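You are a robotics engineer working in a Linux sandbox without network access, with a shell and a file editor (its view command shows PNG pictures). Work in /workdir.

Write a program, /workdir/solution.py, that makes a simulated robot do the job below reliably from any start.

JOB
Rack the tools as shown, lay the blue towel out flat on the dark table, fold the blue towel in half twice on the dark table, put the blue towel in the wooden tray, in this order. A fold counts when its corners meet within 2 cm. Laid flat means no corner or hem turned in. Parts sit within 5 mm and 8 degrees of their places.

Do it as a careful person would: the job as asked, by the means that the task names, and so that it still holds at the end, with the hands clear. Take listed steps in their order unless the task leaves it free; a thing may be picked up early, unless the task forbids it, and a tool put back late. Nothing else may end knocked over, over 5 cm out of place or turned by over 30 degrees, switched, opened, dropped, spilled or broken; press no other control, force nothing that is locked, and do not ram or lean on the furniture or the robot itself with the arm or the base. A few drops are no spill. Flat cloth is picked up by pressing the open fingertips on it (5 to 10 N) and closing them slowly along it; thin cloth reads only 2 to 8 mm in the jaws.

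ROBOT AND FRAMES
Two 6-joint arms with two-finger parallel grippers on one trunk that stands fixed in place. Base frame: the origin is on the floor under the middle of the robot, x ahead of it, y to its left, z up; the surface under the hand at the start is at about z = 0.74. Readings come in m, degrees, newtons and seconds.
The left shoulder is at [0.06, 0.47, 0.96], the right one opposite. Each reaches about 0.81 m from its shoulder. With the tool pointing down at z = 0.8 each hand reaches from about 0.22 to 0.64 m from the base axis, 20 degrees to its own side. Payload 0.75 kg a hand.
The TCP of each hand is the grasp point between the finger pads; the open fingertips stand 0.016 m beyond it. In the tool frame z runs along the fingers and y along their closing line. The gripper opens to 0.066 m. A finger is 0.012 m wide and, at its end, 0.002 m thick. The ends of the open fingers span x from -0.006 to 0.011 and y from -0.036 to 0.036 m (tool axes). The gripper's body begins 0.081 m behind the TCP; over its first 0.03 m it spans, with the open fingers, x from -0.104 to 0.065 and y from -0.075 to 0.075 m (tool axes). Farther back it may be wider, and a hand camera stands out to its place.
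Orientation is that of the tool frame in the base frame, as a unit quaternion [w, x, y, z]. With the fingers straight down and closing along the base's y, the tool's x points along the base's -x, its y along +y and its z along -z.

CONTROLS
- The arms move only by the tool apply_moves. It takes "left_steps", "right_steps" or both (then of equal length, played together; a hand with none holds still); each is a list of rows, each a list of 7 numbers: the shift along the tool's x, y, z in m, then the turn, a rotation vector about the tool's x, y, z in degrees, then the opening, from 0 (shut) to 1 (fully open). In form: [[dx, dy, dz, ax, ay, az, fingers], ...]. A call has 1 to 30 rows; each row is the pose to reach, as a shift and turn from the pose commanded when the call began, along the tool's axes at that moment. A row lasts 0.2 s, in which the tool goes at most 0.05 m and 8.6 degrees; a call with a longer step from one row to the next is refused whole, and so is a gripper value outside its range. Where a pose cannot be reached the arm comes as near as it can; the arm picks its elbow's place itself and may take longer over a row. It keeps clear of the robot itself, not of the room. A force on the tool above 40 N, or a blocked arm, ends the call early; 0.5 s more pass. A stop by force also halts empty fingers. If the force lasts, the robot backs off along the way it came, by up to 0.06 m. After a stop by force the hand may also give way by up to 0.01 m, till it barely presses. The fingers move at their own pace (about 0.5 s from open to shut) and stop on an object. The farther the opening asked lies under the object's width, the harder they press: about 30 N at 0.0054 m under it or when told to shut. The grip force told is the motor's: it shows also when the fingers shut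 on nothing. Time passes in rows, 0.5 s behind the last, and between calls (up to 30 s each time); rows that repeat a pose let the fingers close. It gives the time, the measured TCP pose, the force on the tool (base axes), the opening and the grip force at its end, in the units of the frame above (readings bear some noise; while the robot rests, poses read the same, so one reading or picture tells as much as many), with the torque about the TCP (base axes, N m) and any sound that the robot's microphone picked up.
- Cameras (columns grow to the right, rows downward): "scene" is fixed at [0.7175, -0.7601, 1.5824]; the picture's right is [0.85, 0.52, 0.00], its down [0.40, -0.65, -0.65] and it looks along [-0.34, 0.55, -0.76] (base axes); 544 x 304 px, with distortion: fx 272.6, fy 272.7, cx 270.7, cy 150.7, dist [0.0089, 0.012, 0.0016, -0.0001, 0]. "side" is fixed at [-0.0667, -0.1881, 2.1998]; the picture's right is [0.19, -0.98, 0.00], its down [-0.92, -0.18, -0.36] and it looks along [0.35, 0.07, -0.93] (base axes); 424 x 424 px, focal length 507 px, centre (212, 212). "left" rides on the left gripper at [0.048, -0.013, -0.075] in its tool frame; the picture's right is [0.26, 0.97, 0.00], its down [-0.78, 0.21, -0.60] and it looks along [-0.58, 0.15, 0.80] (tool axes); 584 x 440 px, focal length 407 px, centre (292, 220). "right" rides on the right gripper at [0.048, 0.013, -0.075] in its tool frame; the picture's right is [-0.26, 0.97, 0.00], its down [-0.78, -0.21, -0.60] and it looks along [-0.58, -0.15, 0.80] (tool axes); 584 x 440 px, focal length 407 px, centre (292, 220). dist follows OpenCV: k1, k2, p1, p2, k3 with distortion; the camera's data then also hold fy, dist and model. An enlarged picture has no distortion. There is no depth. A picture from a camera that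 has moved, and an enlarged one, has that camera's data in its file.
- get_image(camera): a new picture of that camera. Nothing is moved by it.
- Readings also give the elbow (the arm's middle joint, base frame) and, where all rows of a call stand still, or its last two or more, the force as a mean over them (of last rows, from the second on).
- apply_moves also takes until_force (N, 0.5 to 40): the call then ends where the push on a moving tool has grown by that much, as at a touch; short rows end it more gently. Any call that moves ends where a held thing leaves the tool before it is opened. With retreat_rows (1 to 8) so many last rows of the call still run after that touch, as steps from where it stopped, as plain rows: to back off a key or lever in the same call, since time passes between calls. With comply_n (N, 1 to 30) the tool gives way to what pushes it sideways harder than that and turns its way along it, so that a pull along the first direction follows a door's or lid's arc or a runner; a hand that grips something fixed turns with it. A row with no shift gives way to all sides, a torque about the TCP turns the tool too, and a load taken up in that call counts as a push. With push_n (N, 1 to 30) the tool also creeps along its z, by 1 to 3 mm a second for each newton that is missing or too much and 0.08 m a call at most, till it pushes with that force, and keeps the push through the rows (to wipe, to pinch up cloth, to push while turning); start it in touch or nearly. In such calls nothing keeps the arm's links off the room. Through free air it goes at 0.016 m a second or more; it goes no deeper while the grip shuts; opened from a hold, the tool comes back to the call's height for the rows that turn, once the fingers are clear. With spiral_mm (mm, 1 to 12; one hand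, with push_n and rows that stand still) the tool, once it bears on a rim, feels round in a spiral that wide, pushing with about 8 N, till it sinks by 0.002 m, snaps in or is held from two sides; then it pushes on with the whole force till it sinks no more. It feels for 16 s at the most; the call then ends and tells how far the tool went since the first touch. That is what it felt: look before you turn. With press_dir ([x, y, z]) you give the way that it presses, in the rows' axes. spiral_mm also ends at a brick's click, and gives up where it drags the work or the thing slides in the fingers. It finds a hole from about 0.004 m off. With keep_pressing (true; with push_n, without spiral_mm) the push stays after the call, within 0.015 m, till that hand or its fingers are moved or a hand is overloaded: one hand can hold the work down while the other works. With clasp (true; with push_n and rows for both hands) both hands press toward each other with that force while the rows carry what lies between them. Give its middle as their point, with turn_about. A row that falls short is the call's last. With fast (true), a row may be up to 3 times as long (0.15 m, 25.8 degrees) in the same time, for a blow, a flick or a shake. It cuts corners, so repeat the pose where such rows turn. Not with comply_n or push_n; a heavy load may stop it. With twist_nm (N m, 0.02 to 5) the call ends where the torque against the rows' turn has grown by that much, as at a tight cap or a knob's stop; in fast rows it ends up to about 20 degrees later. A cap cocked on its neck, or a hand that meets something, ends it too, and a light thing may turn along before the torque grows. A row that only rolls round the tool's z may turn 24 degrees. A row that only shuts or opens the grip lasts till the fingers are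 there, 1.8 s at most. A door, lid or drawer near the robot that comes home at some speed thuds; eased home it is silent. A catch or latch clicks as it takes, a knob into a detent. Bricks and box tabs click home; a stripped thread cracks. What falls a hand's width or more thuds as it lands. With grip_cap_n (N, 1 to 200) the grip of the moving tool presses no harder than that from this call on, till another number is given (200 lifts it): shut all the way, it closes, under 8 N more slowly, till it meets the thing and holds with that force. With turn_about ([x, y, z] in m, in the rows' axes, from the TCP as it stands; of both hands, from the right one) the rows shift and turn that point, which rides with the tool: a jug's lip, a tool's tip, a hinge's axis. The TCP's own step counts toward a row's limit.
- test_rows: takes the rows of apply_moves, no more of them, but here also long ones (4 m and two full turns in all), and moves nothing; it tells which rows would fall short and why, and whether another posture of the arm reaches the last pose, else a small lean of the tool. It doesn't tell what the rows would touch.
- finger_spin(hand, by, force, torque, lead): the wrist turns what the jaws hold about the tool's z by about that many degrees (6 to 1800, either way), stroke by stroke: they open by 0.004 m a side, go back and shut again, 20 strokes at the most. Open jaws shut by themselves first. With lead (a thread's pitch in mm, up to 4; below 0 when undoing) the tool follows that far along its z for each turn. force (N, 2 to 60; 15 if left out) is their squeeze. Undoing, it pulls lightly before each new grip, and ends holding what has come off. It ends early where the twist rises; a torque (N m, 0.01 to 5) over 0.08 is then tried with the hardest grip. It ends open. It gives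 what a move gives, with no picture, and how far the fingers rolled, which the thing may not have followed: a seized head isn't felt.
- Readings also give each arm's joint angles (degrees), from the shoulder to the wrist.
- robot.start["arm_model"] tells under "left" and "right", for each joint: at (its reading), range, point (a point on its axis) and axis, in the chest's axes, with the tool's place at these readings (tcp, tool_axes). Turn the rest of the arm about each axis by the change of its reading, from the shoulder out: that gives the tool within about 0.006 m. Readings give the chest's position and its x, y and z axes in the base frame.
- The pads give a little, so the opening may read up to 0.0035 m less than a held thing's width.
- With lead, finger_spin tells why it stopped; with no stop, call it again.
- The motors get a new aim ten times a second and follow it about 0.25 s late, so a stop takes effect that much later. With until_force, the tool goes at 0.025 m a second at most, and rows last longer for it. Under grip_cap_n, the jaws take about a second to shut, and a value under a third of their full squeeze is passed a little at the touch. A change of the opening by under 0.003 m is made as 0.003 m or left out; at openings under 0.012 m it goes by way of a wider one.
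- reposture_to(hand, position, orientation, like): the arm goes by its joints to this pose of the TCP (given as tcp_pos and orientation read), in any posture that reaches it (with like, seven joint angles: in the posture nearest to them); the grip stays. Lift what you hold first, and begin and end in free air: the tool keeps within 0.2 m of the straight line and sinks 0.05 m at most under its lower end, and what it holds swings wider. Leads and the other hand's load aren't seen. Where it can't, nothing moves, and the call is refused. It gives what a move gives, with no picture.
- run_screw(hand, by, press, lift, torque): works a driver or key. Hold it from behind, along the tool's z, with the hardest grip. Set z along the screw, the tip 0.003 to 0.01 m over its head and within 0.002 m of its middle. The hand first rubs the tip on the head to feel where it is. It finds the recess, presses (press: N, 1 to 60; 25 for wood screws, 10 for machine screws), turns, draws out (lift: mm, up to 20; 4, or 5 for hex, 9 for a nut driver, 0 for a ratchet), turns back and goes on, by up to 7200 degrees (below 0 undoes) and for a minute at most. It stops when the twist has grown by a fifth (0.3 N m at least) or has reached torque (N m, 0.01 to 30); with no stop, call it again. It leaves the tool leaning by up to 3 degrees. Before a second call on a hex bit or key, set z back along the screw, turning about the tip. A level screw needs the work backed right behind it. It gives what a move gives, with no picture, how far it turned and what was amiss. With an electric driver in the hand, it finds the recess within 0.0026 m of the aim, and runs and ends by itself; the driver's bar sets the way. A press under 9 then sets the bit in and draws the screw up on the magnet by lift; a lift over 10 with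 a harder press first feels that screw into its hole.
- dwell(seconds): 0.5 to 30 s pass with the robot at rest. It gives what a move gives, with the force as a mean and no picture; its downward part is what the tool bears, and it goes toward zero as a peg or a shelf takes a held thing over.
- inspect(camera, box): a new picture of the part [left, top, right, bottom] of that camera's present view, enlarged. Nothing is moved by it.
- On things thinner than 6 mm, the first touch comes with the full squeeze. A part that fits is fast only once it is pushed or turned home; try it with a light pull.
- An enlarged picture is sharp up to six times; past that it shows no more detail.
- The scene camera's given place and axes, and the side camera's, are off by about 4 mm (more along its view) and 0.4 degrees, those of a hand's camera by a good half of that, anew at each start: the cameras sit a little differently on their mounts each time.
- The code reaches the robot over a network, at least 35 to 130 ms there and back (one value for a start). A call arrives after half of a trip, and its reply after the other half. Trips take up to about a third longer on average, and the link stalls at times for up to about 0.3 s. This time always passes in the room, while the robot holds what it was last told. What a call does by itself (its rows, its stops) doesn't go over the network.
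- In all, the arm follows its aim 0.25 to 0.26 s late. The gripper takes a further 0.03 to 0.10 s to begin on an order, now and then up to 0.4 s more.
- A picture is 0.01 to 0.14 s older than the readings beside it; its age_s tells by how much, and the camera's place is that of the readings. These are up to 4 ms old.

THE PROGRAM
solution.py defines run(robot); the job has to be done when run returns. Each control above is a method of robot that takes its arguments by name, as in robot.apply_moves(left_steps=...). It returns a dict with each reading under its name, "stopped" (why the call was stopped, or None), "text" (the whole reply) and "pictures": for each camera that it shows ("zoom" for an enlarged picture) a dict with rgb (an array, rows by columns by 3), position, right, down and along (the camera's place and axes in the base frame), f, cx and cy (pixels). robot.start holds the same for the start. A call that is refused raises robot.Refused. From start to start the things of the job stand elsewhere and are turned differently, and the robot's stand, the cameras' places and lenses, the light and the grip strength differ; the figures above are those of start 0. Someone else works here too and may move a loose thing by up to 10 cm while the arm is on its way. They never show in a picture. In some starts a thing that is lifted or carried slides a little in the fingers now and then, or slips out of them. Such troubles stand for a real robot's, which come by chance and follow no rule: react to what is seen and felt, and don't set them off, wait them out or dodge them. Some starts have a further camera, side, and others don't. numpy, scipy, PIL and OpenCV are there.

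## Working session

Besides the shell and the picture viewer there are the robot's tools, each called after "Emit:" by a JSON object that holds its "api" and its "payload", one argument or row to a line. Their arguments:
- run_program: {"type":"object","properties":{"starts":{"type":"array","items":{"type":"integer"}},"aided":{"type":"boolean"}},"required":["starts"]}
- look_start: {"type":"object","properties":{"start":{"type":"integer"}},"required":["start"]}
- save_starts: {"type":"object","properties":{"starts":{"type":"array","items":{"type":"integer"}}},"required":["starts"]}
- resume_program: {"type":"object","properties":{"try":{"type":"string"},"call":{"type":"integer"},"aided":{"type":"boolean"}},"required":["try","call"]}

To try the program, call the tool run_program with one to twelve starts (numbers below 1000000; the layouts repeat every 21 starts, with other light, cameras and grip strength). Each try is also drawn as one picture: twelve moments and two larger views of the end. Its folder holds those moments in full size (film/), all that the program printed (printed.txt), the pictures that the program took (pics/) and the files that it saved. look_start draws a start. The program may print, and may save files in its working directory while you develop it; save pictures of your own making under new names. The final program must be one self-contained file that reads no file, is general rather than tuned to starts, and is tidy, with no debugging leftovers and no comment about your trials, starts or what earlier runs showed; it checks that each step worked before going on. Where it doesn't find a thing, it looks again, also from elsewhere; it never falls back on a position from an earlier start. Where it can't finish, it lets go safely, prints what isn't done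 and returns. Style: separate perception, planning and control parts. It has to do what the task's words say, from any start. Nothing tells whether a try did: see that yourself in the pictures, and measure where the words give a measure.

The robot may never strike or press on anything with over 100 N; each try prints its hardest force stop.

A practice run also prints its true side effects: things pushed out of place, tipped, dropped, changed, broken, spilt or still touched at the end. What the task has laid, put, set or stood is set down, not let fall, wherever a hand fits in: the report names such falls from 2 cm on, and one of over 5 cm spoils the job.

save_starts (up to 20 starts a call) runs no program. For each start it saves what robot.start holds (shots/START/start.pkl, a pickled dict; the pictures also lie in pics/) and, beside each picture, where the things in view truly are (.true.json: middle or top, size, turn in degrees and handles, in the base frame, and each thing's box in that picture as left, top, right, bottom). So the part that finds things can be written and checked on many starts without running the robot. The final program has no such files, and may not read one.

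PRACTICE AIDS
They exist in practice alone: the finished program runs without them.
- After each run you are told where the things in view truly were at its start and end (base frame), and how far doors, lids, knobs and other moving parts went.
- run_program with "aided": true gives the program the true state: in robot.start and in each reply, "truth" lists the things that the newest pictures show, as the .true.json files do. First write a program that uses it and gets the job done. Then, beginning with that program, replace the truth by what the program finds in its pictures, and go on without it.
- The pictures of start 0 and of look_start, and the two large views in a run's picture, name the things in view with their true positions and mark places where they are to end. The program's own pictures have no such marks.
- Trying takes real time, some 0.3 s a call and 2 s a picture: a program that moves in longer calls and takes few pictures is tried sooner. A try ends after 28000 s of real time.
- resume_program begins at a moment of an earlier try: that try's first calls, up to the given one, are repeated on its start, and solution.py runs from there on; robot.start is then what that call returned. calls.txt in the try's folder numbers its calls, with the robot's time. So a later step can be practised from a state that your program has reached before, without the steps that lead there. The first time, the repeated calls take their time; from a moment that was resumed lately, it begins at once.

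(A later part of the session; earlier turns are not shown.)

```bash
cd /workdir && cat src/m_control.py src/p_survey.py exp/dev.py exp/dev2.py exp/dev3.py exp/cl7.py
```

```text
# ======================================================================================
# Control: moving the arms
# ======================================================================================

NO_CAP = 200.0  # the grip cap that leaves the full squeeze


class Arm:
    """What is known of one arm: its model, the joint angles last commanded and the latest readings."""

    def __init__(self, hand, start):
        self.hand = hand
        self.model = ArmModel(hand, start)
        self.take_readings(start)
        self.command = self.joints
        self.command_known = True
        self.grip = self.width

    def take_readings(self, reply):
        w, x, y, z = reply[self.hand + "_orientation"]
        self.read = Pose(np.array(reply[self.hand + "_tcp_pos"]), Rotation.from_quat([x, y, z, w]).as_matrix())
        self.angles = [float(angle) for angle in reply[self.hand + "_joint angles"]]
        self.force = np.array(reply.get(self.hand + "_mean force", reply[self.hand + "_force"]))
        self.width = reply[self.hand + "_gripper_width"]
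        self.squeeze = reply[self.hand + "_finger_force"]

    @property
    def joints(self):
        return self.model.true_joints(self.read, self.angles)

    @property
    def command(self):
        """The true joint angles that the arm would have without the sag and friction of its joints."""
        return self._sent + self.model.errors[:6]

    @command.setter
    def command(self, q):
        self._sent = q - self.model.errors[:6]

    @property
    def pose(self):
        """Where the tool truly is."""
        return self.model.forward(self.joints)

    @property
    def aim(self):
        return self.model.forward(self.command)

    @property
    def fingertip(self):
        return self.pose.p + self.pose.R @ FINGERTIP

    def allowing_for_lag(self, target):
        """The aim that brings the tool to the target if it keeps its present lag."""
        pose, aim = self.pose, self.aim
        return Pose(target.p + aim.p - pose.p, aim.R @ pose.R.T @ target.R)

    def rows(self, path, grips):
        p, R = self.model.forward(self._sent)
        poses = self.model.forward(path - self.model.errors[:6])
        shifts, turns = (poses.p - p) @ R, to_rotvec(R.T @ poses.R)
        return np.column_stack([shifts, turns, np.clip(grips / MAX_OPENING, 0.0, 1.0)]).tolist()


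def eased(count):
    """Fractions of a way for so many rows, with a gentle start and end."""
    speed = np.minimum(np.minimum(np.arange(count) + 1, count - np.arange(count)), 2.5)
    return np.cumsum(speed) / speed.sum()


def resampled(path, fractions):
    return np.stack([np.interp(fractions, np.linspace(0.0, 1.0, len(path)), column) for column in path.T], -1)


class Body:
    """Both arms and the cameras. All poses and angles are true ones; the readings' errors are dealt with here."""

    ROW_TIME = 0.2

    def __init__(self, robot):
        self.robot = robot
        self.room = Room()
        self.arms = {hand: Arm(hand, robot.start) for hand in HANDS}
        self.models = {hand: arm.model for hand, arm in self.arms.items()}
        self.planners = {hand: Planner(self.arms[hand], self.arms[OTHER[hand]], self.room) for hand in HANDS}
        self.fixed_cameras = [name for name in robot.start["pictures"] if name not in HANDS]
        self.reply = robot.start

    def _call(self, name, **arguments):
        self.reply = getattr(self.robot, name)(**arguments)
        for arm in self.arms.values():
            arm.take_readings(self.reply)

    def look(self, camera):
        """A new view, with the robot's own parts marked as blocked."""
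        picture = self.robot.get_image(camera=camera)["pictures"][camera]
        view = View(picture, self.models[camera], self.arms[camera].width) if camera in HANDS else View(picture)
        for hand, arm in self.arms.items():
            if hand != camera:
                view.hide_balls(*arm.model.balls(arm.joints, arm.width))
        return view

    def wait(self, seconds):
        self._call("dwell", seconds=seconds)

    def play(self, rows, grips=None, **how):
        """Run rows of joint angles, the same number for each hand. Returns whether all of them were run."""
        count = len(next(iter(rows.values())))
        grips = {hand: np.broadcast_to((grips or {}).get(hand, self.arms[hand].grip), count) for hand in rows}
        for part in np.array_split(np.arange(count), -(-count // 30)):
            steps = {hand + "_steps": self.arms[hand].rows(rows[hand][part], grips[hand][part]) for hand in rows}
            self._call("apply_moves", **steps, **how)
            cut_short = bool(self.reply["stopped"]) or any("out of reach" in key for key in self.reply)
            for hand in rows:
                arm = self.arms[hand]
                arm.grip, arm.command = float(grips[hand][part[-1]]), rows[hand][part[-1]]
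                if cut_short:
                    arm.command, arm.command_known = arm.joints, False
                elif "push_n" in how:
                    aim = arm.aim
                    way = aim.R @ how.get("press_dir", (0.0, 0.0, 1.0))
                    crept = way * ((arm.pose.p - aim.p) @ way + 0.003)
                    arm.command, arm.command_known = arm.model.inverse(Pose(aim.p + crept, aim.R)), False
            if cut_short:
                return False
        return True

    def follow(self, paths, speed=0.2, hold=0, grips=None, **how):
        """Lead the hands along their paths in step, at this speed at the most, and stay for some rows."""
        fine = np.linspace(0.0, 1.0, 129)
        costs = np.full(128, 1e-4)
        for hand, path in paths.items():
            q = resampled(path, fine)
            p, R = self.models[hand].forward(q)
            costs = np.max([costs, length(np.diff(p, axis=0)) / (speed * self.ROW_TIME), np.abs(np.diff(q, axis=0)).max(1) / 12.0,
                            length(to_rotvec(np.swapaxes(R[:-1], 1, 2) @ R[1:])) / 7.8], 0)
        count = int(np.ceil(costs.sum()))
        while np.diff(eased(count), prepend=0.0).max() * costs.sum() > 1.0:
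            count += 1
        stations = np.interp(np.append(eased(count), [1.0] * hold) * costs.sum(), np.append(0.0, np.cumsum(costs)), fine)
        return self.play({hand: resampled(path, stations) for hand, path in paths.items()}, grips, **how)

    def glide(self, goals, speed=0.2, hold=0, grips=None):
        """Go straight to these postures."""
        paths = {hand: self.models[hand].glide(self.arms[hand].command, goal) for hand, goal in goals.items()}
        return self.follow(paths, speed, hold, grips)

    def travel(self, goals, speed=0.2, hold=0, grips=None, gap=0.03, **how):
        """Go to these postures by free routes; both arms at once if they keep clear of each other that way."""
        for hand in goals:
            self.regain_command(hand)
        if len(goals) == 2:
            paths = {hand: self.planners[hand].route(goal, gap, other=False, **how) for hand, goal in goals.items()}
            apart = [self.planners["left"].clearance(paths["left"], other=other, **how) for other in (paths["right"], False)]
            if (apart[0] >= np.minimum(apart[1], min(apart[0][0], apart[0][-1], 0.03))).all():
                return self.follow(paths, speed, hold, grips)
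        order = sorted(goals, key=lambda hand: -self.planners[hand].clearance(goals[hand], **how))
        return all([self.follow({hand: self.planners[hand].route(goals[hand], gap, **how)}, speed, hold, grips) for hand in order])

    def shift(self, aims, speed=0.1, hold=0, grips=None, **how):
        """Move the aims straight to poses nearby."""
        paths = {hand: self.models[hand].straight(self.arms[hand].command, aim) for hand, aim in aims.items()}
        for hand, path in paths.items():
            if np.abs(np.diff(path, axis=0)).max() > 20.0:
                paths[hand] = self.models[hand].glide(self.arms[hand].command, path[-1])
        return self.follow(paths, speed, hold, grips, **how)

    def lift(self, hands, height, speed=0.1, **how):
        """Raise the hands by this height, or by as much of it as their joints allow."""
        aims = {}
        for hand in hands:
            arm = self.arms[hand]
            ease = arm.model.ease(arm.model.straight(arm.command, raised(arm.aim, height)))
            aims[hand] = raised(arm.aim, height * np.cumprod(ease[1:] > min(ease[0], 0.0) - 1.0).mean())
        return self.shift(aims, speed, **how)

    def settle(self, targets, speed=0.08, **how):
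        """Move so that the tools, not just their aims, come to the targets."""
        return self.shift({hand: self.arms[hand].allowing_for_lag(t) for hand, t in targets.items()}, speed, 1, **how)

    def set_grips(self, grips, rows=1, **how):
        """Open or shut the fingers evenly over so many rows, the arms at rest."""
        t = np.arange(1, rows + 1) / rows
        ramps = {hand: self.arms[hand].grip + t * (grip - self.arms[hand].grip) for hand, grip in grips.items()}
        return self.play({hand: np.tile(self.arms[hand].command, (rows, 1)) for hand in grips}, ramps, **how)

    def pushing(self, hands, force, way=-UP):
        """What a call needs to push with this force: one hand this way, two hands each along its fingers."""
        first, *others = hands
        return {"push_n": force} if others else {"push_n": force, "press_dir": (self.arms[first].aim.R.T @ way).tolist()}

    def press(self, hands, force, rows, way=-UP, **how):
        """Creep on till the tools push with that force."""
        return self.set_grips({hand: self.arms[hand].grip for hand in hands}, rows, **self.pushing(hands, force, way), **how)

    def regain_command(self, hand):
        """In free air, give the arm an absolute pose again after a call that ended at an unknown one."""
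        arm = self.arms[hand]
        if not arm.command_known:
            pose = raised(arm.read, 0.008)
            x, y, z, w = Rotation.from_matrix(pose.R).as_quat()
            try:
                self._call("reposture_to", hand=hand, position=pose.p.tolist(), orientation=[w, x, y, z], like=arm.angles)
            except self.robot.Refused:
                return
            arm.command, arm.command_known = arm.model.inverse(pose) + arm.model.errors[:6], True


# ======================================================================================
# Control: first look round
# ======================================================================================

# Views for the calibration and the first search: spot on the table (y toward the hand's own
# side), yaw (toward that side), pitch, distance and lean.
SURVEY = (((0.46, 0.06), -55.0, 32.0, 0.42, 0.0),
          ((0.47, 0.16), -100.0, 18.0, 0.38, 10.0),
          ((0.42, 0.36), -120.0, 12.0, 0.38, -10.0),
          ((0.58, 0.26), -25.0, 28.0, 0.40, 12.0),
          ((0.38, 0.22), -20.0, 2.0, 0.34, -12.0),
          ((0.45, 0.44), 35.0, 15.0, 0.38, 0.0),
          ((0.55, 0.46), 0.0, 26.0, 0.40, -12.0))


def survey(body):
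    """Look over the table with both hands and calibrate the arms on those views."""
    views = []
    for (x, y), yaw, pitch, distance, lean in SURVEY:
        goals = {hand: model.inverse(model.looking_at((x, SIDE[hand] * y, TABLE_Z), SIDE[hand] * yaw, pitch, distance, SIDE[hand] * lean))
                 for hand, model in body.models.items()}
        body.glide(goals, hold=2, grips=dict.fromkeys(HANDS, MAX_OPENING))
        views += [body.look(hand) for hand in HANDS]
    matches = calibrate(body.models, views)
    return views, matches


import pickle, time, os, sys, traceback
np.set_printoptions(precision=4,suppress=True,linewidth=200)
class Spy:
    def __init__(s,robot):
        s.r=robot;s.start=robot.start;s.Refused=robot.Refused;s.truth={};s.body=None
        if robot.start.get('t',1)>0:
            z=pickle.load(open('/workdir/cal/start%s.pkl'%hashlib_key(robot),'rb')) if os.path.exists('/workdir/cal/start%s.pkl'%hashlib_key(robot)) else pickle.load(open('/workdir/shots/%s/start.pkl'%hashlib_key(robot),'rb'))
            s.start={**z,**robot.start,'pictures':z['pictures'],'arm_model':z['arm_model']}
        elif int(hashlib_key(robot))>39: pickle.dump(dict(robot.start),open('/workdir/cal/start%s.pkl'%hashlib_key(robot),'wb'))
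        s.f=open('log.stream','wb');s.n=0;s.t=robot.start.get('t',0);s.rec('start',{},s.start,0)
    def rec(s,name,k,r,w):
        d=dict(r);d['pictures']={c:{a:(cv2.imencode('.png',v)[1] if a=='rgb' else v) for a,v in p.items()} for c,p in r.get('pictures',{}).items()};d['wall']=w
        if s.body: d['errors']={h:m.errors.copy() for h,m in s.body.models.items()}
        for t in r.get('truth') or []: s.truth[t['name']+('T' if 'top' in t else '')]=t
        s.t=r.get('t',s.t)
        pickle.dump((name,k,d),s.f);s.f.flush()
    def __getattr__(s,name):
        def f(**k):
            if s.t>globals().get('TMAX',1e9): raise SystemExit('time cap')
            t=time.time();r=getattr(s.r,name)(**k);s.n+=1;s.rec(name,k,r,time.time()-t)
            ex={a:b for a,b in r.items() if not a.startswith(('left_','right_','chest','truth','text','pictures','taken','stops so','stopped in')) and 'joints allow' not in a and a!='t' and b}
            if ex: note('   !',ex)
            return r
        return f
_F=None;SPY=None
def note(*a):
    global _F
    if _F is None: _F=open('o.txt','w')
    print(f'[{SPY.n} {SPY.t:.0f}s]' if SPY else '',*a,file=_F,flush=True)
def show(b,h,tag=''):
    a=b.arms[h];note(tag,h,'pos',(a.pose.p*1e3).round(1),'lag',((a.pose.p-a.aim.p)*1e3).round(1),'F',a.force.round(1),'w',a.width,b.reply[h+'_finger_force'])
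def run(robot):
    global SPY
    SPY=Spy(robot);t=time.time();c=time.process_time()
    try: main(SPY)
    except SystemExit as e: note(e)
    except BaseException: note(traceback.format_exc());print(traceback.format_exc()[-200:])
    print('wall %.0f cpu %.0f'%(time.time()-t,time.process_time()-c))
def boot(robot):
    b=Body(robot);robot.body=b;cv2.setNumThreads(1)
    f='/workdir/cal/%s.pkl'%hashlib_key(robot)
    if robot.start['t']>0:
        for h,e in pickle.load(open(f,'rb')).items(): b.models[h].errors=e
        for h in HANDS:
            b.arms[h].command_known=False
            if b.arms[h].width<.015: b.arms[h].grip=0
        return b,None
    if os.path.exists(f) and not globals().get('SURVEY_ALWAYS'):
        for h,e in pickle.load(open(f,'rb')).items(): b.models[h].errors=e
        return b,None
    views,m=survey(b);note('matches',m,*[b.models[h].errors.round(3) for h in HANDS])
    pickle.dump({h:b.models[h].errors for h in HANDS},open(f,'wb'))
    return b,views
def hashlib_key(robot): return os.path.basename(os.getcwd()).split('start')[1].split('_')[0]
def true_room(b,robot):
    import sys;sys.path.insert(0,'/workdir/tools');from lay import things
    T=things(int(hashlib_key(robot))%21);T.update(things(int(hashlib_key(robot))%21+21) if int(hashlib_key(robot))%21<19 else {})
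    for n,t in T.items():
        if 'size' in t and 'centre' in t:
            s=t['size'];b.room.solids[n]=[Solid(t['centre'],t['foot_top_z'][1],(0,0),0,s[0]/2) if s[0]==s[1] else Solid(t['centre'],t['foot_top_z'][1],(s[0]/2,s[1]/2),t['yaw'])]
    return T
def corners(robot): return ' '.join(str(c) for c in (np.array(robot.truth['blue towel']['own_corners'])*1000).round().astype(int))+' open %s'%robot.truth['blue towel']['lies_open'] if 'blue towel' in robot.truth else ''
def plan_pinch(pl,*a,**k):
    c=pinch_choices(pl,*a,**k);return (0,c[0]) if c else None
def tc(robot,k=None):
    c=np.array(robot.truth['blue towel']['own_corners']);return c if k is None else c[k]
def snap(b,h,tag=''):
    b.look(h);note(tag,'w %.4f'%b.arms[h].width,'F',b.arms[h].force.round(0),'tip',(b.arms[h].fingertip*1e3).round(0),corners(b.robot))
def ramp(b,grips,step=.005,hold=0):
    n=max(int(np.ceil(max(abs(b.arms[h].grip-g) for h,g in grips.items())/step)),1)
    qv=np.outer(np.arange(n+hold)%2,np.eye(6)[5])*0.8
    b.play({h:b.arms[h].command+qv for h in grips},{h:np.append(np.linspace(b.arms[h].grip,g,n+1)[1:],[g]*hold) for h,g in grips.items()})
def down(b,h,place,closing,opening,depth=-.005,slack=10):
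    f=plan_pinch(b.planners[h],place,direction(closing),slack=slack,other=False);t=b.models[h].forward(f[1].posture)
    b.travel({h:b.models[h].inverse(raised(t,.06))},hold=1,grips={h:opening},gap=.015)
    for z in (.025,.008,depth): b.settle({h:raised(t,z)})
    return t
def move(b,h,d,speed=.06,**k):
    a=b.arms[h].aim;b.shift({h:Pose(a.p+np.array(d),a.R)},speed,1,**k)
def variant():
    import fcntl
    with open('/workdir/exp/counter','r+') as f:
        fcntl.flock(f,fcntl.LOCK_EX);n=int(f.read() or 0);f.seek(0);f.write(str(n+1));f.truncate()
    note('variant',n);print('variant',n);return n
def remove(b,T,name,to,h='left'):
    t=T[name];c=np.array(t['centre']);b.room.solids.pop(name)
    f=plan_pinch(b.planners[h],c[:2],direction(0.),slack=90.,z=c[2]-.005,other=False);p=b.models[h].forward(f[1].posture)
    b.travel({h:b.models[h].inverse(raised(p,.09))},hold=1,grips={h:.066},gap=.015);b.settle({h:p});b.set_grips({h:0.});b.lift([h],.15)
    q=Pose(at_height(to,p.p[2]+.01),p.R);b.travel({h:b.models[h].inverse(raised(q,.12))},gap=.01);b.settle({h:q});b.set_grips({h:.066});b.lift([h],.15)
def shove(b,T,name,d,h='left'):
    t=T[name];c=np.array(t['centre']);b.room.solids.pop(name)
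    f=plan_pinch(b.planners[h],c[:2],direction(0.),slack=90.,z=t['foot_top_z'][1],other=False);p=b.models[h].forward(f[1].posture)
    b.travel({h:b.models[h].inverse(raised(p,.05))},hold=1,grips={h:.02},gap=.015);b.settle({h:raised(p,.01)});b.settle({h:raised(p,-.006)});move(b,h,d);b.lift([h],.1)
def edge_pinch(b,W,h,edge,way,d=.036,out=.012,L=5.,F=8.,an=1):
    a=b.arms[h];op=d+out
    f=plan_pinch(b.planners[h],edge+(d-op/2)*way,way,slack=0.,other=False);t=b.models[h].forward(f[1].posture);s=f[1].inner;W.inner[h]=s
    t=raised(tool_at(t.p+t.R@FINGERTIP,t.R@turn(0,-s*L)),op/2*abs(np.sin(np.radians(L)))-.002)
    b.travel({h:b.models[h].inverse(raised(t,.035))},hold=1,grips={h:op},gap=.005)
    for z in (.01,-.001): b.settle({h:raised(t,z)})
    b.press([h],F,4);l0=s*np.degrees(np.arcsin(a.pose.R[2,1]));b.look(h)
    W.work_fingers([h],np.append(np.linspace(op,0,9)[1:],[0.]*3),F,an,grip_cap_n=15);b.look(h)
    note('edge %.1f/%.0f'%(a.width*1e3,a.squeeze),'lean %.1f'%l0,'tip',(a.fingertip*1e3).round(),'off %.0f'%((a.fingertip[:2]-edge)@way*1e3),corners(b.robot))
VAR={}
def spread_of(robot):
    c=tc(robot);return 'D01 %.0f D23 %.0f D03 %.0f D12 %.0f max %.0f'%(*[1e3*length(c[i]-c[j]) for i,j in ((0,1),(2,3),(0,3),(1,2))],1e3*length(c[:,None]-c).max())
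def tray_of(T):
    t=T['wooden tray'];return Rectangle(np.array(t['centre'][:2]),turn(2,t['yaw'])[:2,:2].T,0)
TMAX=380
def main(robot):
    b,_=boot(robot);T=true_room(b,robot);W=TowelWork(b,np.array(T['blue towel']['centre'][:2]));v=variant()
    VAR.update([dict(lift=.015),dict(lift=.03,F=4.),dict()][v%3]);note(VAR)
    if int(hashlib_key(robot))%21==14:
        if robot.start['t']>0: b.room.solids.pop('shaker cap')
        else: remove(b,T,'shaker cap',np.array([.5,.52]))
    centre,way=plan_spot(b.planners,b.room)
    if robot.start['t']>0: W.place=centre;m=W.map_towel()
    else: m=W.spread(centre,way)
    globals()["TMAX"]=robot.t+190;note('FLAT')
    c,w=plan_strip(b.planners,b.room);W.fold_sheet(m,c,w);W.place=c;m=W.map_towel();note('FOLD1',c,bearing(w),spread_of(robot))
    c=plan_packet(b.planners,b.room);W.fold_strip(m,-w,c);W.place=c;m=W.map_towel();note('FOLD2',spread_of(robot))
    t=tray_of(T);W.into_tray(m,t);W.place=t.centre;W.map_towel();note('TRAY',spread_of(robot))
```

```bash
cd /workdir && cat src/r_towel.py
```

```text
# ======================================================================================
# Control: the towel
# ======================================================================================

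class Slip(Exception):
    """The fingers did not get the thing, or have lost it."""


class TowelWork:
    """Spreads, folds and puts away the towel."""

    def __init__(self, body, place):
        self.body, self.arms, self.planners, self.room = body, body.arms, body.planners, body.room
        self.place = place
        self.inner = {}
        self.misses = []

    def holds(self, hand):
        return self.arms[hand].grip == 0 and self.arms[hand].width > 0.001

    def park(self, *hands):
        goals = {}
        for hand in hands:
            model, place = self.body.models[hand], np.array([0.36, SIDE[hand] * 0.34, 1.06])
            goals[hand] = model.inverse(Pose(place, attitude(model.heading(place), 10.0)))
        self.body.travel({hand: goal for hand, goal in goals.items() if np.abs(goal - self.arms[hand].command).max() > 1.0})

    def view_from_above(self, hand, place, distance, avoid=()):
        spot = at_height(place, TABLE_Z)
        goal = self.planners[hand].viewpoint(spot, distance, 10.0, avoid=avoid)
        if goal is None:
            return None
        self.body.travel({hand: goal}, hold=2, grips={hand: MAX_OPENING})
        return self.body.look(hand)

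    def map_towel(self, hands=HANDS, least=2):
        """Look at the towel from above till its whole outline is seen."""
        views, target = [], self.place
        for _ in range(5):
            hand = min(hands, key=lambda h: length(target - self.body.models[h].shoulder[:2]) + 0.1 * sum(v.model.hand == h for v in views))
            if OTHER[hand] in hands and length(self.arms[OTHER[hand]].pose.p[:2] - target) < 0.25:
                self.park(OTHER[hand])
            view = self.view_from_above(hand, target, 0.40, [v.pose.p for v in views])
            if view is None:
                break
            views.append(view)
            towel = TowelMap(views)
            if not towel.found:
                continue
            self.place, unseen = towel.centre, towel.unseen_rim()
            if len(unseen) < 10 and len(views) >= least:
                break
            target = towel.centre if len(unseen) < 10 else (towel.centre + unseen[np.argmax(length(unseen - towel.centre))]) / 2
        towel = TowelMap(views)
        note('MAP area %.3f misfit %.4f' % (towel.area / TOWEL_LONG / TOWEL_SHORT, towel.misfit(towel.rectangle().size)), towel.rectangle().size, [round(c.flaw, 1) for c in towel.corners()], corners(self.body.robot))  #DEV
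        return towel

    def work_fingers(self, hands, openings, force, inward, **how):
        """Take the pressing fingers through these openings while the hands go so far toward their inner fingers."""
        first = self.arms[next(iter(hands))].grip
        t = (openings - first) / (openings[-1] - first + 1e-9)
        quiver = np.outer(np.arange(len(t)) % 2, np.eye(6)[5]) * 0.6 * (inward == 0)
        rows = {hand: resampled(self.arms[hand].model.straight(self.arms[hand].command, self.aim_inward(hand, inward)), t) + quiver for hand in hands}
        self.body.play(rows, dict.fromkeys(hands, openings), **self.body.pushing(hands, force), **how)

    def inward(self, hand):
        return self.inner[hand] * unit(self.arms[hand].aim.R[:2, 1])

    def aim_inward(self, hand, distance):
        return Pose(self.arms[hand].aim.p + at_height(distance * self.inward(hand), 0.0), self.arms[hand].aim.R)

    def close_on_cloth(self, targets, force, anchored, opening=PINCH_OPENING):
        """From just above the targets: press the open fingertips on the cloth and close them slowly along it."""
        for height in (0.01, -0.001):
            self.body.settle({hand: raised(t, height) for hand, t in targets.items()}, grips=dict.fromkeys(targets, opening))
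        self.body.press(targets, force, 4)
        for hand in targets: show(self.body, hand, 'pressed %s' % (self.arms[hand].pose.p - targets[hand].p))  #DEV
        self.work_fingers(targets, np.append(np.linspace(opening, 0.0, 9)[1:], [0.0] * 3), force, anchored * opening / 2, grip_cap_n=CLOTH_SQUEEZE)
        for cap in (0.8 * CLOTH_SQUEEZE, CLOTH_SQUEEZE):
            weak = [hand for hand in targets if self.holds(hand) and self.arms[hand].squeeze < 0.5 * CLOTH_SQUEEZE]
            if weak:
                self.body.set_grips(dict.fromkeys(weak, 0.0), grip_cap_n=cap)
        note('pinched', *['%s %.1f/%.0f' % (h, self.arms[h].width * 1e3, self.arms[h].squeeze) for h in targets])  #DEV

    def hover(self, pinches):
        """Bring the open hands over their pinches; returns the tool poses on the cloth."""
        if pinches is None:
            note('no pinch plan')  #DEV
            raise Slip
        targets = {hand: self.body.models[hand].forward(pinch.posture) for hand, pinch in pinches.items()}
        self.inner.update({hand: pinch.inner for hand, pinch in pinches.items()})
        close = len(targets) == 2 and length(targets["left"].p - targets["right"].p) < 0.2
        for back, aside, height in [(0.02, 0.08, 0.09)] * bool(close) + [(0.0, 0.0, 0.06)]:
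            self.body.travel({hand: self.body.models[hand].inverse(Pose(t.p + [-back, aside * SIDE[hand], height], t.R)) for hand, t in targets.items()},
                             hold=1, grips=dict.fromkeys(pinches, PINCH_OPENING), gap=0.02)
        return targets

    def pinch(self, targets, anchored=False):
        """Pinch the cloth below the hands; a hand that gets none of it tries again, with more weight on one finger."""
        self.body.settle({hand: raised(t, 0.028) for hand, t in targets.items()})
        for force, lean in ((8.0, 0.0), (10.0, 1.0), (10.0, -1.0)):
            self.close_on_cloth({hand: Pose(t.p, t.R @ turn(0, lean)) for hand, t in targets.items()}, force, anchored)
            for hand in targets: self.body.look(hand)  #DEV
            targets = {hand: t for hand, t in targets.items() if not self.holds(hand)}
            if not targets:
                return
            self.open_on_cloth(targets, anchored * PINCH_OPENING / 2)
            self.body.lift(targets, 0.04)
        self.misses += [t.p[:2] for t in targets.values()]
        raise Slip

    def plan(self, places, **how):
        busy = any(self.holds(hand) for hand in HANDS if hand not in places)
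        return plan_pinches(self.planners, places, other=None if busy else False, **how)

    def pinch_corner(self, hand, corner, later_turn=0.0):
        self.pinch(self.hover(self.plan({hand: (corner.place + GRIP_MIDDLE * corner.inward, corner.inward, 0.0, later_turn)})))

    def lower(self, hands, height, shift=np.zeros(2), floor=CLOTH_Z):
        """Bring the fingertips down to this height over the floor."""
        self.body.settle({hand: tool_at(at_height(self.arms[hand].fingertip[:2] + shift, floor + height), self.arms[hand].pose.R) for hand in hands})

    def open_on_cloth(self, hands, outward):
        """Opened while they press and go so far outward, the fingers pull their pleat smooth again."""
        self.work_fingers(hands, np.append(np.linspace(0.012, PINCH_OPENING, 7), PINCH_OPENING), 5.0, -outward, grip_cap_n=NO_CAP)

    def let_go(self, hands):
        """Open the fingers and draw them up."""
        self.body.set_grips(dict.fromkeys(hands, 0.025), grip_cap_n=NO_CAP)
        self.body.lift(hands, 0.09)

    def land_corners(self):
        """Come down inward, so that the free tips trail and lie outward; then smooth the corners and let go."""
        for height, inward in ((0.012, 0.016), (-0.001, 0.002)):
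            self.body.settle({hand: tool_at(at_height(arm.fingertip[:2] + inward * self.inward(hand), CLOTH_Z + height), arm.pose.R)
                              for hand, arm in self.arms.items()})
        self.body.press(HANDS, 5.0, 3)
        note('laid', corners(self.body.robot) if self.body.look('scene') else 0, [(self.arms[h].fingertip[:2] * 1e3).round() for h in HANDS])  #DEV
        self.open_on_cloth(HANDS, PINCH_OPENING / 2 + 0.018)
        self.body.lift(HANDS, 0.09)

    def yaws(self, turned=0.0):
        return {hand: yaw_of(arm.aim.R) + turned for hand, arm in self.arms.items()}

    def carry(self, middle, z, apart, yaws, speed=0.15, hold=0, upright=False):
        """Bring the hands either side of the middle, so far apart from right to left; their distance changes evenly."""
        goals = plan_holds(self.planners, {hand: at_height(middle + SIDE[hand] * apart / 2, z) for hand in yaws}, yaws, upright)
        paths = {hand: self.body.models[hand].glide(self.arms[hand].command, goal) for hand, goal in goals.items()}
        if len(goals) == 2:
            t = np.linspace(0.0, 1.0, PATH_POINTS)[:, None]
            tools = {hand: self.body.models[hand].forward(paths[hand]) for hand in HANDS}
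            left, right = (tools[hand].p + tools[hand].R @ FINGERTIP for hand in HANDS)
            span = unit(left - right) * ((1 - t) * length(left[0] - right[0]) + t * length(apart))
            paths = {hand: self.body.models[hand].glide(paths[hand][0], goals[hand], (left + right + SIDE[hand] * span) / 2 - tools[hand].R @ FINGERTIP)
                     for hand in HANDS}
        self.body.follow(paths, speed, hold)
        if not all(self.holds(hand) for hand in goals):
            note('LOST')  #DEV
            raise Slip

    def lay(self, yaws, end, way, drop, apart=np.zeros(2), run_in=0.06, floor=CLOTH_Z, wipe=False, corners_held=False):
        """Let the cloth hang by its drop, then draw it down along the way so that the hands stop about the end."""
        hands = sorted(yaws)
        tips = np.array([self.arms[hand].fingertip[:2] for hand in hands])
        start = end - (drop + run_in) * way
        stations = [(start, drop + 0.06, apart), (start + 0.2 * run_in * way, drop + 0.005, apart), (end - drop * way, drop - 0.02, apart)]
        if wipe:
            start, abreast = end - way * (end[0] - BEFORE_TABLE) / way[0], np.array([0.0, length(apart)])
            height = min(drop - 0.05, length(end - start) - 0.11)
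            stations = [(start, drop + 0.08, abreast), (start, height, abreast), (end - (height + 0.025) * way, height, apart)]
        span = unit(tips[0] - tips[-1]) * min(length(tips[0] - tips[-1]), length(apart))
        for height, speed in ((0.05, 0.1), (drop + 0.09, 0.18)):
            self.carry(tips.mean(0), floor + height, span, {hand: self.yaws()[hand] for hand in hands}, speed)
        for n, (middle, height, span) in enumerate(stations):
            turned = wrap(bearing(span) - bearing(apart))
            self.carry(middle, floor + height, span, {hand: yaw + turned for hand, yaw in yaws.items()}, 0.12 if n else 0.15, hold=0 if n else 3)
            if n == 0: note('hung', corners(self.body.robot) if self.body.look('scene') else 0)  #DEV
        if corners_held:
            self.carry(end - 0.01 * way, floor + 0.04, apart, yaws, 0.10, upright=True)
            return
        self.carry(end - 0.02 * way, floor + 0.025, apart, yaws, 0.10, upright=True)
        self.lower(hands, 0.007, 0.02 * way, floor)
        note('down', corners(self.body.robot) if self.body.look('scene') else 0, [(self.arms[h].fingertip[:2] * 1e3).round() for h in hands])  #DEV

    def set_down(self, centre):
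        """Put on the table whatever the hands still hold, and open them."""
        idle = [hand for hand in HANDS if not self.holds(hand)]
        for hand in idle:
            if self.arms[hand].grip == 0 or self.arms[hand].fingertip[2] < TABLE_Z + 0.03:
                self.let_go([hand])
        for hand in HANDS:
            arm = self.arms[hand]
            if self.holds(hand) and arm.fingertip[2] > TABLE_Z + 0.08:
                self.park(*idle)
                with suppress(Slip):
                    for z in (max(arm.fingertip[2], TABLE_Z + 0.40), TABLE_Z + 0.04):
                        self.carry(centre + [0.03, 0.05 * SIDE[hand]], z, np.zeros(2), {hand: self.yaws()[hand]})
            if arm.grip == 0:
                self.let_go([hand])

    def pick_heap(self, towel):
        """Pinch an outer tip of the heap with the right hand."""
        rim = towel.outline[::6]
        share, inward, _ = towel.around(rim)
        places = rim + 0.04 * inward
        cost = 12.0 * share + sum(2.0 * (length(places - miss) < 0.04) for miss in self.misses)
        found = self.plan({"right": (places, inward, cost)})
        if found is None:
            raise Trouble("the towel is out of reach")
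        self.park("left")
        self.pinch(self.hover(found))

    def hang_and_draw(self, tip, way):
        """Let the towel hang from the right hand, then draw it over the table's edge so that its lowest tip trails."""
        arm, none = self.arms["right"], np.zeros(2)
        shoulder, here = arm.model.shoulder[:2], arm.fingertip[:2]
        entry = tip - way * (tip[0] - BEFORE_TABLE) / way[0]
        self.carry(shoulder + unit(here - shoulder) * min(length(here - shoulder), 0.58), 1.20, none, {"right": self.yaws()["right"]}, 0.2)
        for place, z in ((entry, 1.19), (entry, 1.04), (tip + 0.06 * way, 1.04), (tip + 0.38 * way, 0.775)):
            self.carry(place, z, none, {"right": bearing(way) + 90.0 * np.sign(self.inner["right"])}, 0.18)
        self.lower(["right"], 0.006, 0.015 * way)

    def trailing_corner(self, target, way):
        """The far end of the towel that the right hand has drawn out, as the left hand's camera shows it."""
        views = []
        for _ in range(3):
            views.append(self.view_from_above("left", target, 0.30, [v.pose.p for v in views]))
            if views[-1] is None:
                break
            towel = TowelMap(views)
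            if not towel.found:
                target = target + 0.08 * way
                continue
            target = towel.outline[np.argmax(length(towel.outline - self.arms["right"].fingertip[:2]))]
            tip = towel.tip_near(target, 0.02)
            if tip is not None:
                return towel.corner(tip)
        raise Slip

    def hold_two_points(self, towel):
        """Draw the towel out by tip after tip till a true corner trails, and take that with the left hand as well."""
        tip, way = plan_lane(self.planners, self.room)
        self.pick_heap(towel)
        for worst in (2.8, 3.5, np.inf):
            self.hang_and_draw(tip, way)
            corner = self.trailing_corner(tip + 0.03 * way, way)
            reach = length(corner.place - self.arms["right"].fingertip[:2])
            note('tip', corner, reach, corners(self.body.robot))  #DEV
            if reach > 0.29 and corner.flaw < worst:
                self.pinch_corner("left", corner, wrap(-90.0 - bearing(corner.inward)))
                return corner
            self.let_go(["right"])
            self.park("left")
            self.pinch_corner("right", corner)
        raise Slip

    def wing_corner(self, expected):
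        """The true corner near this place whose long edge runs to the left hand."""
        views, held = [], self.arms["left"].fingertip[:2]
        for _ in range(2):
            views.append(self.view_from_above("right", expected, 0.30, [v.pose.p for v in views]))
            towel = views[-1] and TowelMap(views)
            if not (towel and towel.found):
                break
            note('wing', towel.corners(), expected, corners(self.body.robot))  #DEV
            for corner in sorted(towel.corners(), key=lambda c: c.flaw):
                if corner.flaw < 1.6 and length(corner.place - held) > 0.26 and corner.long_edge @ unit(held - corner.place) > 0.85:
                    return corner
        raise Slip

    def open_out(self, towel, centre, way):
        """Lay the towel doubled between two far points, take both ends of a long edge and lay it again from those."""
        corner = self.hold_two_points(towel)
        sideways = across(way)
        handed = np.sign(across(corner.inward) @ corner.long_edge)
        trailing = handed * way  # the wing with the long edge falls on this side, on top of the other
        line = (self.arms["right"].fingertip - self.arms["left"].fingertip)[:2]
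        slant = np.clip(handed * wrap(bearing(corner.long_edge) - bearing(line)), 10.0, 45.0)
        edge_yaw = self.yaws()["left"] + wrap(bearing(-sideways) - bearing(corner.long_edge))
        yaws = {"left": edge_yaw + handed * slant, "right": bearing(sideways) - 90.0 * np.sign(self.inner["right"])}
        span = min(length(line) + 0.012, TOWEL_DIAGONAL - 2 * GRIP_DEPTH)
        self.lay(yaws, centre - 0.10 * trailing, -trailing, 0.21, span * sideways, wipe=handed < 0)
        self.let_go(["right"])
        wing = self.wing_corner(self.arms["left"].fingertip[:2] + 0.32 * direction(bearing(-sideways) + handed * slant))
        turned = wrap(bearing(sideways) - bearing(wing.long_edge))
        self.pinch_corner("right", wing, turned)
        self.lay_flat({"left": edge_yaw, "right": self.yaws(turned)["right"]}, centre, trailing, TOWEL_LONG)

    def lay_flat(self, yaws, centre, way, hem):
        """Lay the towel down from the two hands that hold this length of a long edge."""
        drop = np.hypot(TOWEL_SHORT - GRIP_INSET, TOWEL_LONG - hem)
        apart = (hem - 2 * GRIP_INSET) * across(way) * np.sign(way[0])
        self.lay(yaws, centre + (drop - TOWEL_SHORT / 2) * way, way, drop, apart, wipe=way[0] > 0, corners_held=True)
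        self.land_corners()

    def lay_again(self, towel, centre, way):
        """Take the best open stretch of a long edge by its ends, and lay the towel down from it with the same face up.

        Returns False if there is no such stretch within reach.
        """
        hems = [hem for hem in towel.hems() if hem.length > 0.25]
        note('hems', [(h.length, [(e.place, e.flaw) for e in h.ends]) for h in hems])  #DEV
        for hem in sorted(hems, key=lambda h: 0.02 * sum(end.flaw for end in h.ends) - min(h.length, TOWEL_LONG)):
            ends = dict(zip(HANDS, sorted(hem.ends, key=lambda end: -end.place @ across(way))))
            turns = {hand: wrap(bearing(-SIDE[hand] * across(way)) - bearing(end.long_edge)) for hand, end in ends.items()}
            found = self.plan({hand: (end.place + GRIP_MIDDLE * end.inward, end.inward, 0.0, turns[hand]) for hand, end in ends.items()}, anchored=True)
            if found is None:
                continue
            self.pinch(self.hover(found), anchored=True)
            forward = np.sign(across(ends["left"].long_edge) @ -ends["left"].inward)
            self.lay_flat({hand: self.yaws(turns[hand])[hand] for hand in HANDS}, centre, forward * way, min(hem.length, TOWEL_LONG))
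            return True
        return False

    def spread(self, centre, way):
        """Work the towel till it lies flat, and return its map."""
        relaid_at, shortfall = 0.0, 0.015
        for _ in range(12):
            towel = self.map_towel()
            if towel.is_flat(shortfall):
                return towel
            share = towel.area / (TOWEL_LONG * TOWEL_SHORT)
            shortfall = min(shortfall + 0.005 * (share > 0.96), 0.025)
            hopeful = share > 0.9 or share > max(0.55, relaid_at + 0.03)
            with suppress(Slip):
                relaid_at = share
                if not (hopeful and self.lay_again(towel, centre, way)):
                    relaid_at = 0.0
                    self.open_out(towel, centre, way)
            self.set_down(centre)
            self.place = centre
        raise Trouble("the towel does not come to lie flat")

    def hover_over_line(self, ends, way):
        """Bring a hand over each end of a line, to pinch along the way; returns the targets and the span from right to left."""
        plans = [(self.plan({"left": (left, way), "right": (right, way)}, slack=0.0), left - right) for left, right in (ends, ends[::-1])]
        found, apart = min(plans, key=lambda plan: sum(pinch.cost for pinch in plan[0].values()) if plan[0] else np.inf)
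        return self.hover(found), apart

    def lay_doubled(self, size, apart, centre, onward):
        """Draw down cloth of this length that hangs by its middle line, so that its halves lie on each other."""
        note('gathered', corners(self.body.robot), spread_of(self.body.robot))  #DEV
        drop = (size - PINCH_OPENING) / 2
        yaws = self.yaws(wrap(bearing(across(onward)) - bearing(apart)))
        self.lay(yaws, centre + (drop - size / 4) * onward, onward, drop, length(apart) * across(onward), wipe=True)
        self.let_go(HANDS)

    def fold_sheet(self, towel, centre, onward):
        """Fold the flat towel lengthwise; its middle stripe guides the pinches."""
        box = towel.rectangle()
        along, way = box.axes
        targets, apart = self.hover_over_line([towel.middle_line(box.centre + side * (box.size[0] / 2 - 0.025) * along, way) for side in (1, -1)], way)
        bias = towel.middle_from_stripe(way)
        for hand, target in targets.items():
            step = way_to_stripe([self.body.look(hand)], (target.p + target.R @ FINGERTIP)[:2], way)
            note('stripe', hand, step, bias)  #DEV
            if step is not None:
                targets[hand] = Pose(target.p + at_height((step + bias) * way, 0.0), target.R)
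        self.pinch(targets)
        self.lay_doubled(box.size[1], apart, centre, onward)

    def fold_strip(self, towel, open_side, centre):
        """Fold the strip across. The hand at its closed edge raises a ridge of both layers, which the other then takes."""
        box = towel.rectangle()
        way, outward = box.axes[0], box.axes[1] * np.sign(box.axes[1] @ open_side)
        ends = [towel.middle_line(box.centre + step * outward, way) for step in (box.size[1] / 2 - 0.028, 0.015 - box.size[1] / 2)]
        targets, apart = self.hover_over_line(ends, way)
        second, first = HANDS if apart @ outward > 0 else HANDS[::-1]
        self.body.settle({second: raised(targets[second], 0.04)})
        self.pinch({first: targets[first]})
        if VAR.get('lift'): self.lower([first], VAR['lift'])  #DEV
        self.body.look(second); note('first', corners(self.body.robot))  #DEV
        self.close_on_cloth({second: targets[second]}, VAR.get('F', 8.0), False, VAR.get('open', PINCH_OPENING))
        self.body.look(second)  #DEV
        self.lay_doubled(box.size[0], apart, centre, direction(0.0))

    def into_tray(self, towel, tray):
        """Take the folded towel by its last fold and draw it over the tray's rim."""
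        box = towel.rectangle()
        outward = box.axes[0] * np.sign(box.axes[0][0])
        edge = towel.middle_line(box.centre + (box.size[0] / 2 - 0.03) * outward, across(outward)) + 0.03 * outward
        self.park("left")
        self.pinch(self.hover(self.plan({"right": (edge - 0.02 * outward, -outward)}, slack=0.0, anchored=True)), anchored=True)
        arm, drop, none = self.arms["right"], TOWEL_LONG / 2 - 0.025, np.zeros(2)
        yaw = min((bearing(tray.axes[0]) + side for side in (-90.0, 90.0)), key=lambda yaw: abs(wrap(yaw - arm.model.heading(tray.centre))))
        way = tray.axes[0] * np.sign(tray.axes[0][1])
        rim = tray.centre - 0.12 * way
        for height in (0.05, drop + 0.10):
            self.carry(arm.fingertip[:2] - 0.3 * min(height, 0.1) * outward, TABLE_Z + height, none, {"right": self.yaws()["right"]})
        for along, height in ((-0.04, drop + 0.09), (-0.04, drop + 0.015), (0.10, 0.09), (0.18, 0.035)):
            self.carry(rim + along * way, TABLE_Z + height, none, {"right": yaw}, hold=2 * (along < 0))
            note('tray', corners(self.body.robot) if self.body.look('scene') else 0)  #DEV
        self.lower(["right"], 0.008, 0.01 * way, TABLE_Z + 0.008)
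        self.let_go(["right"])
```

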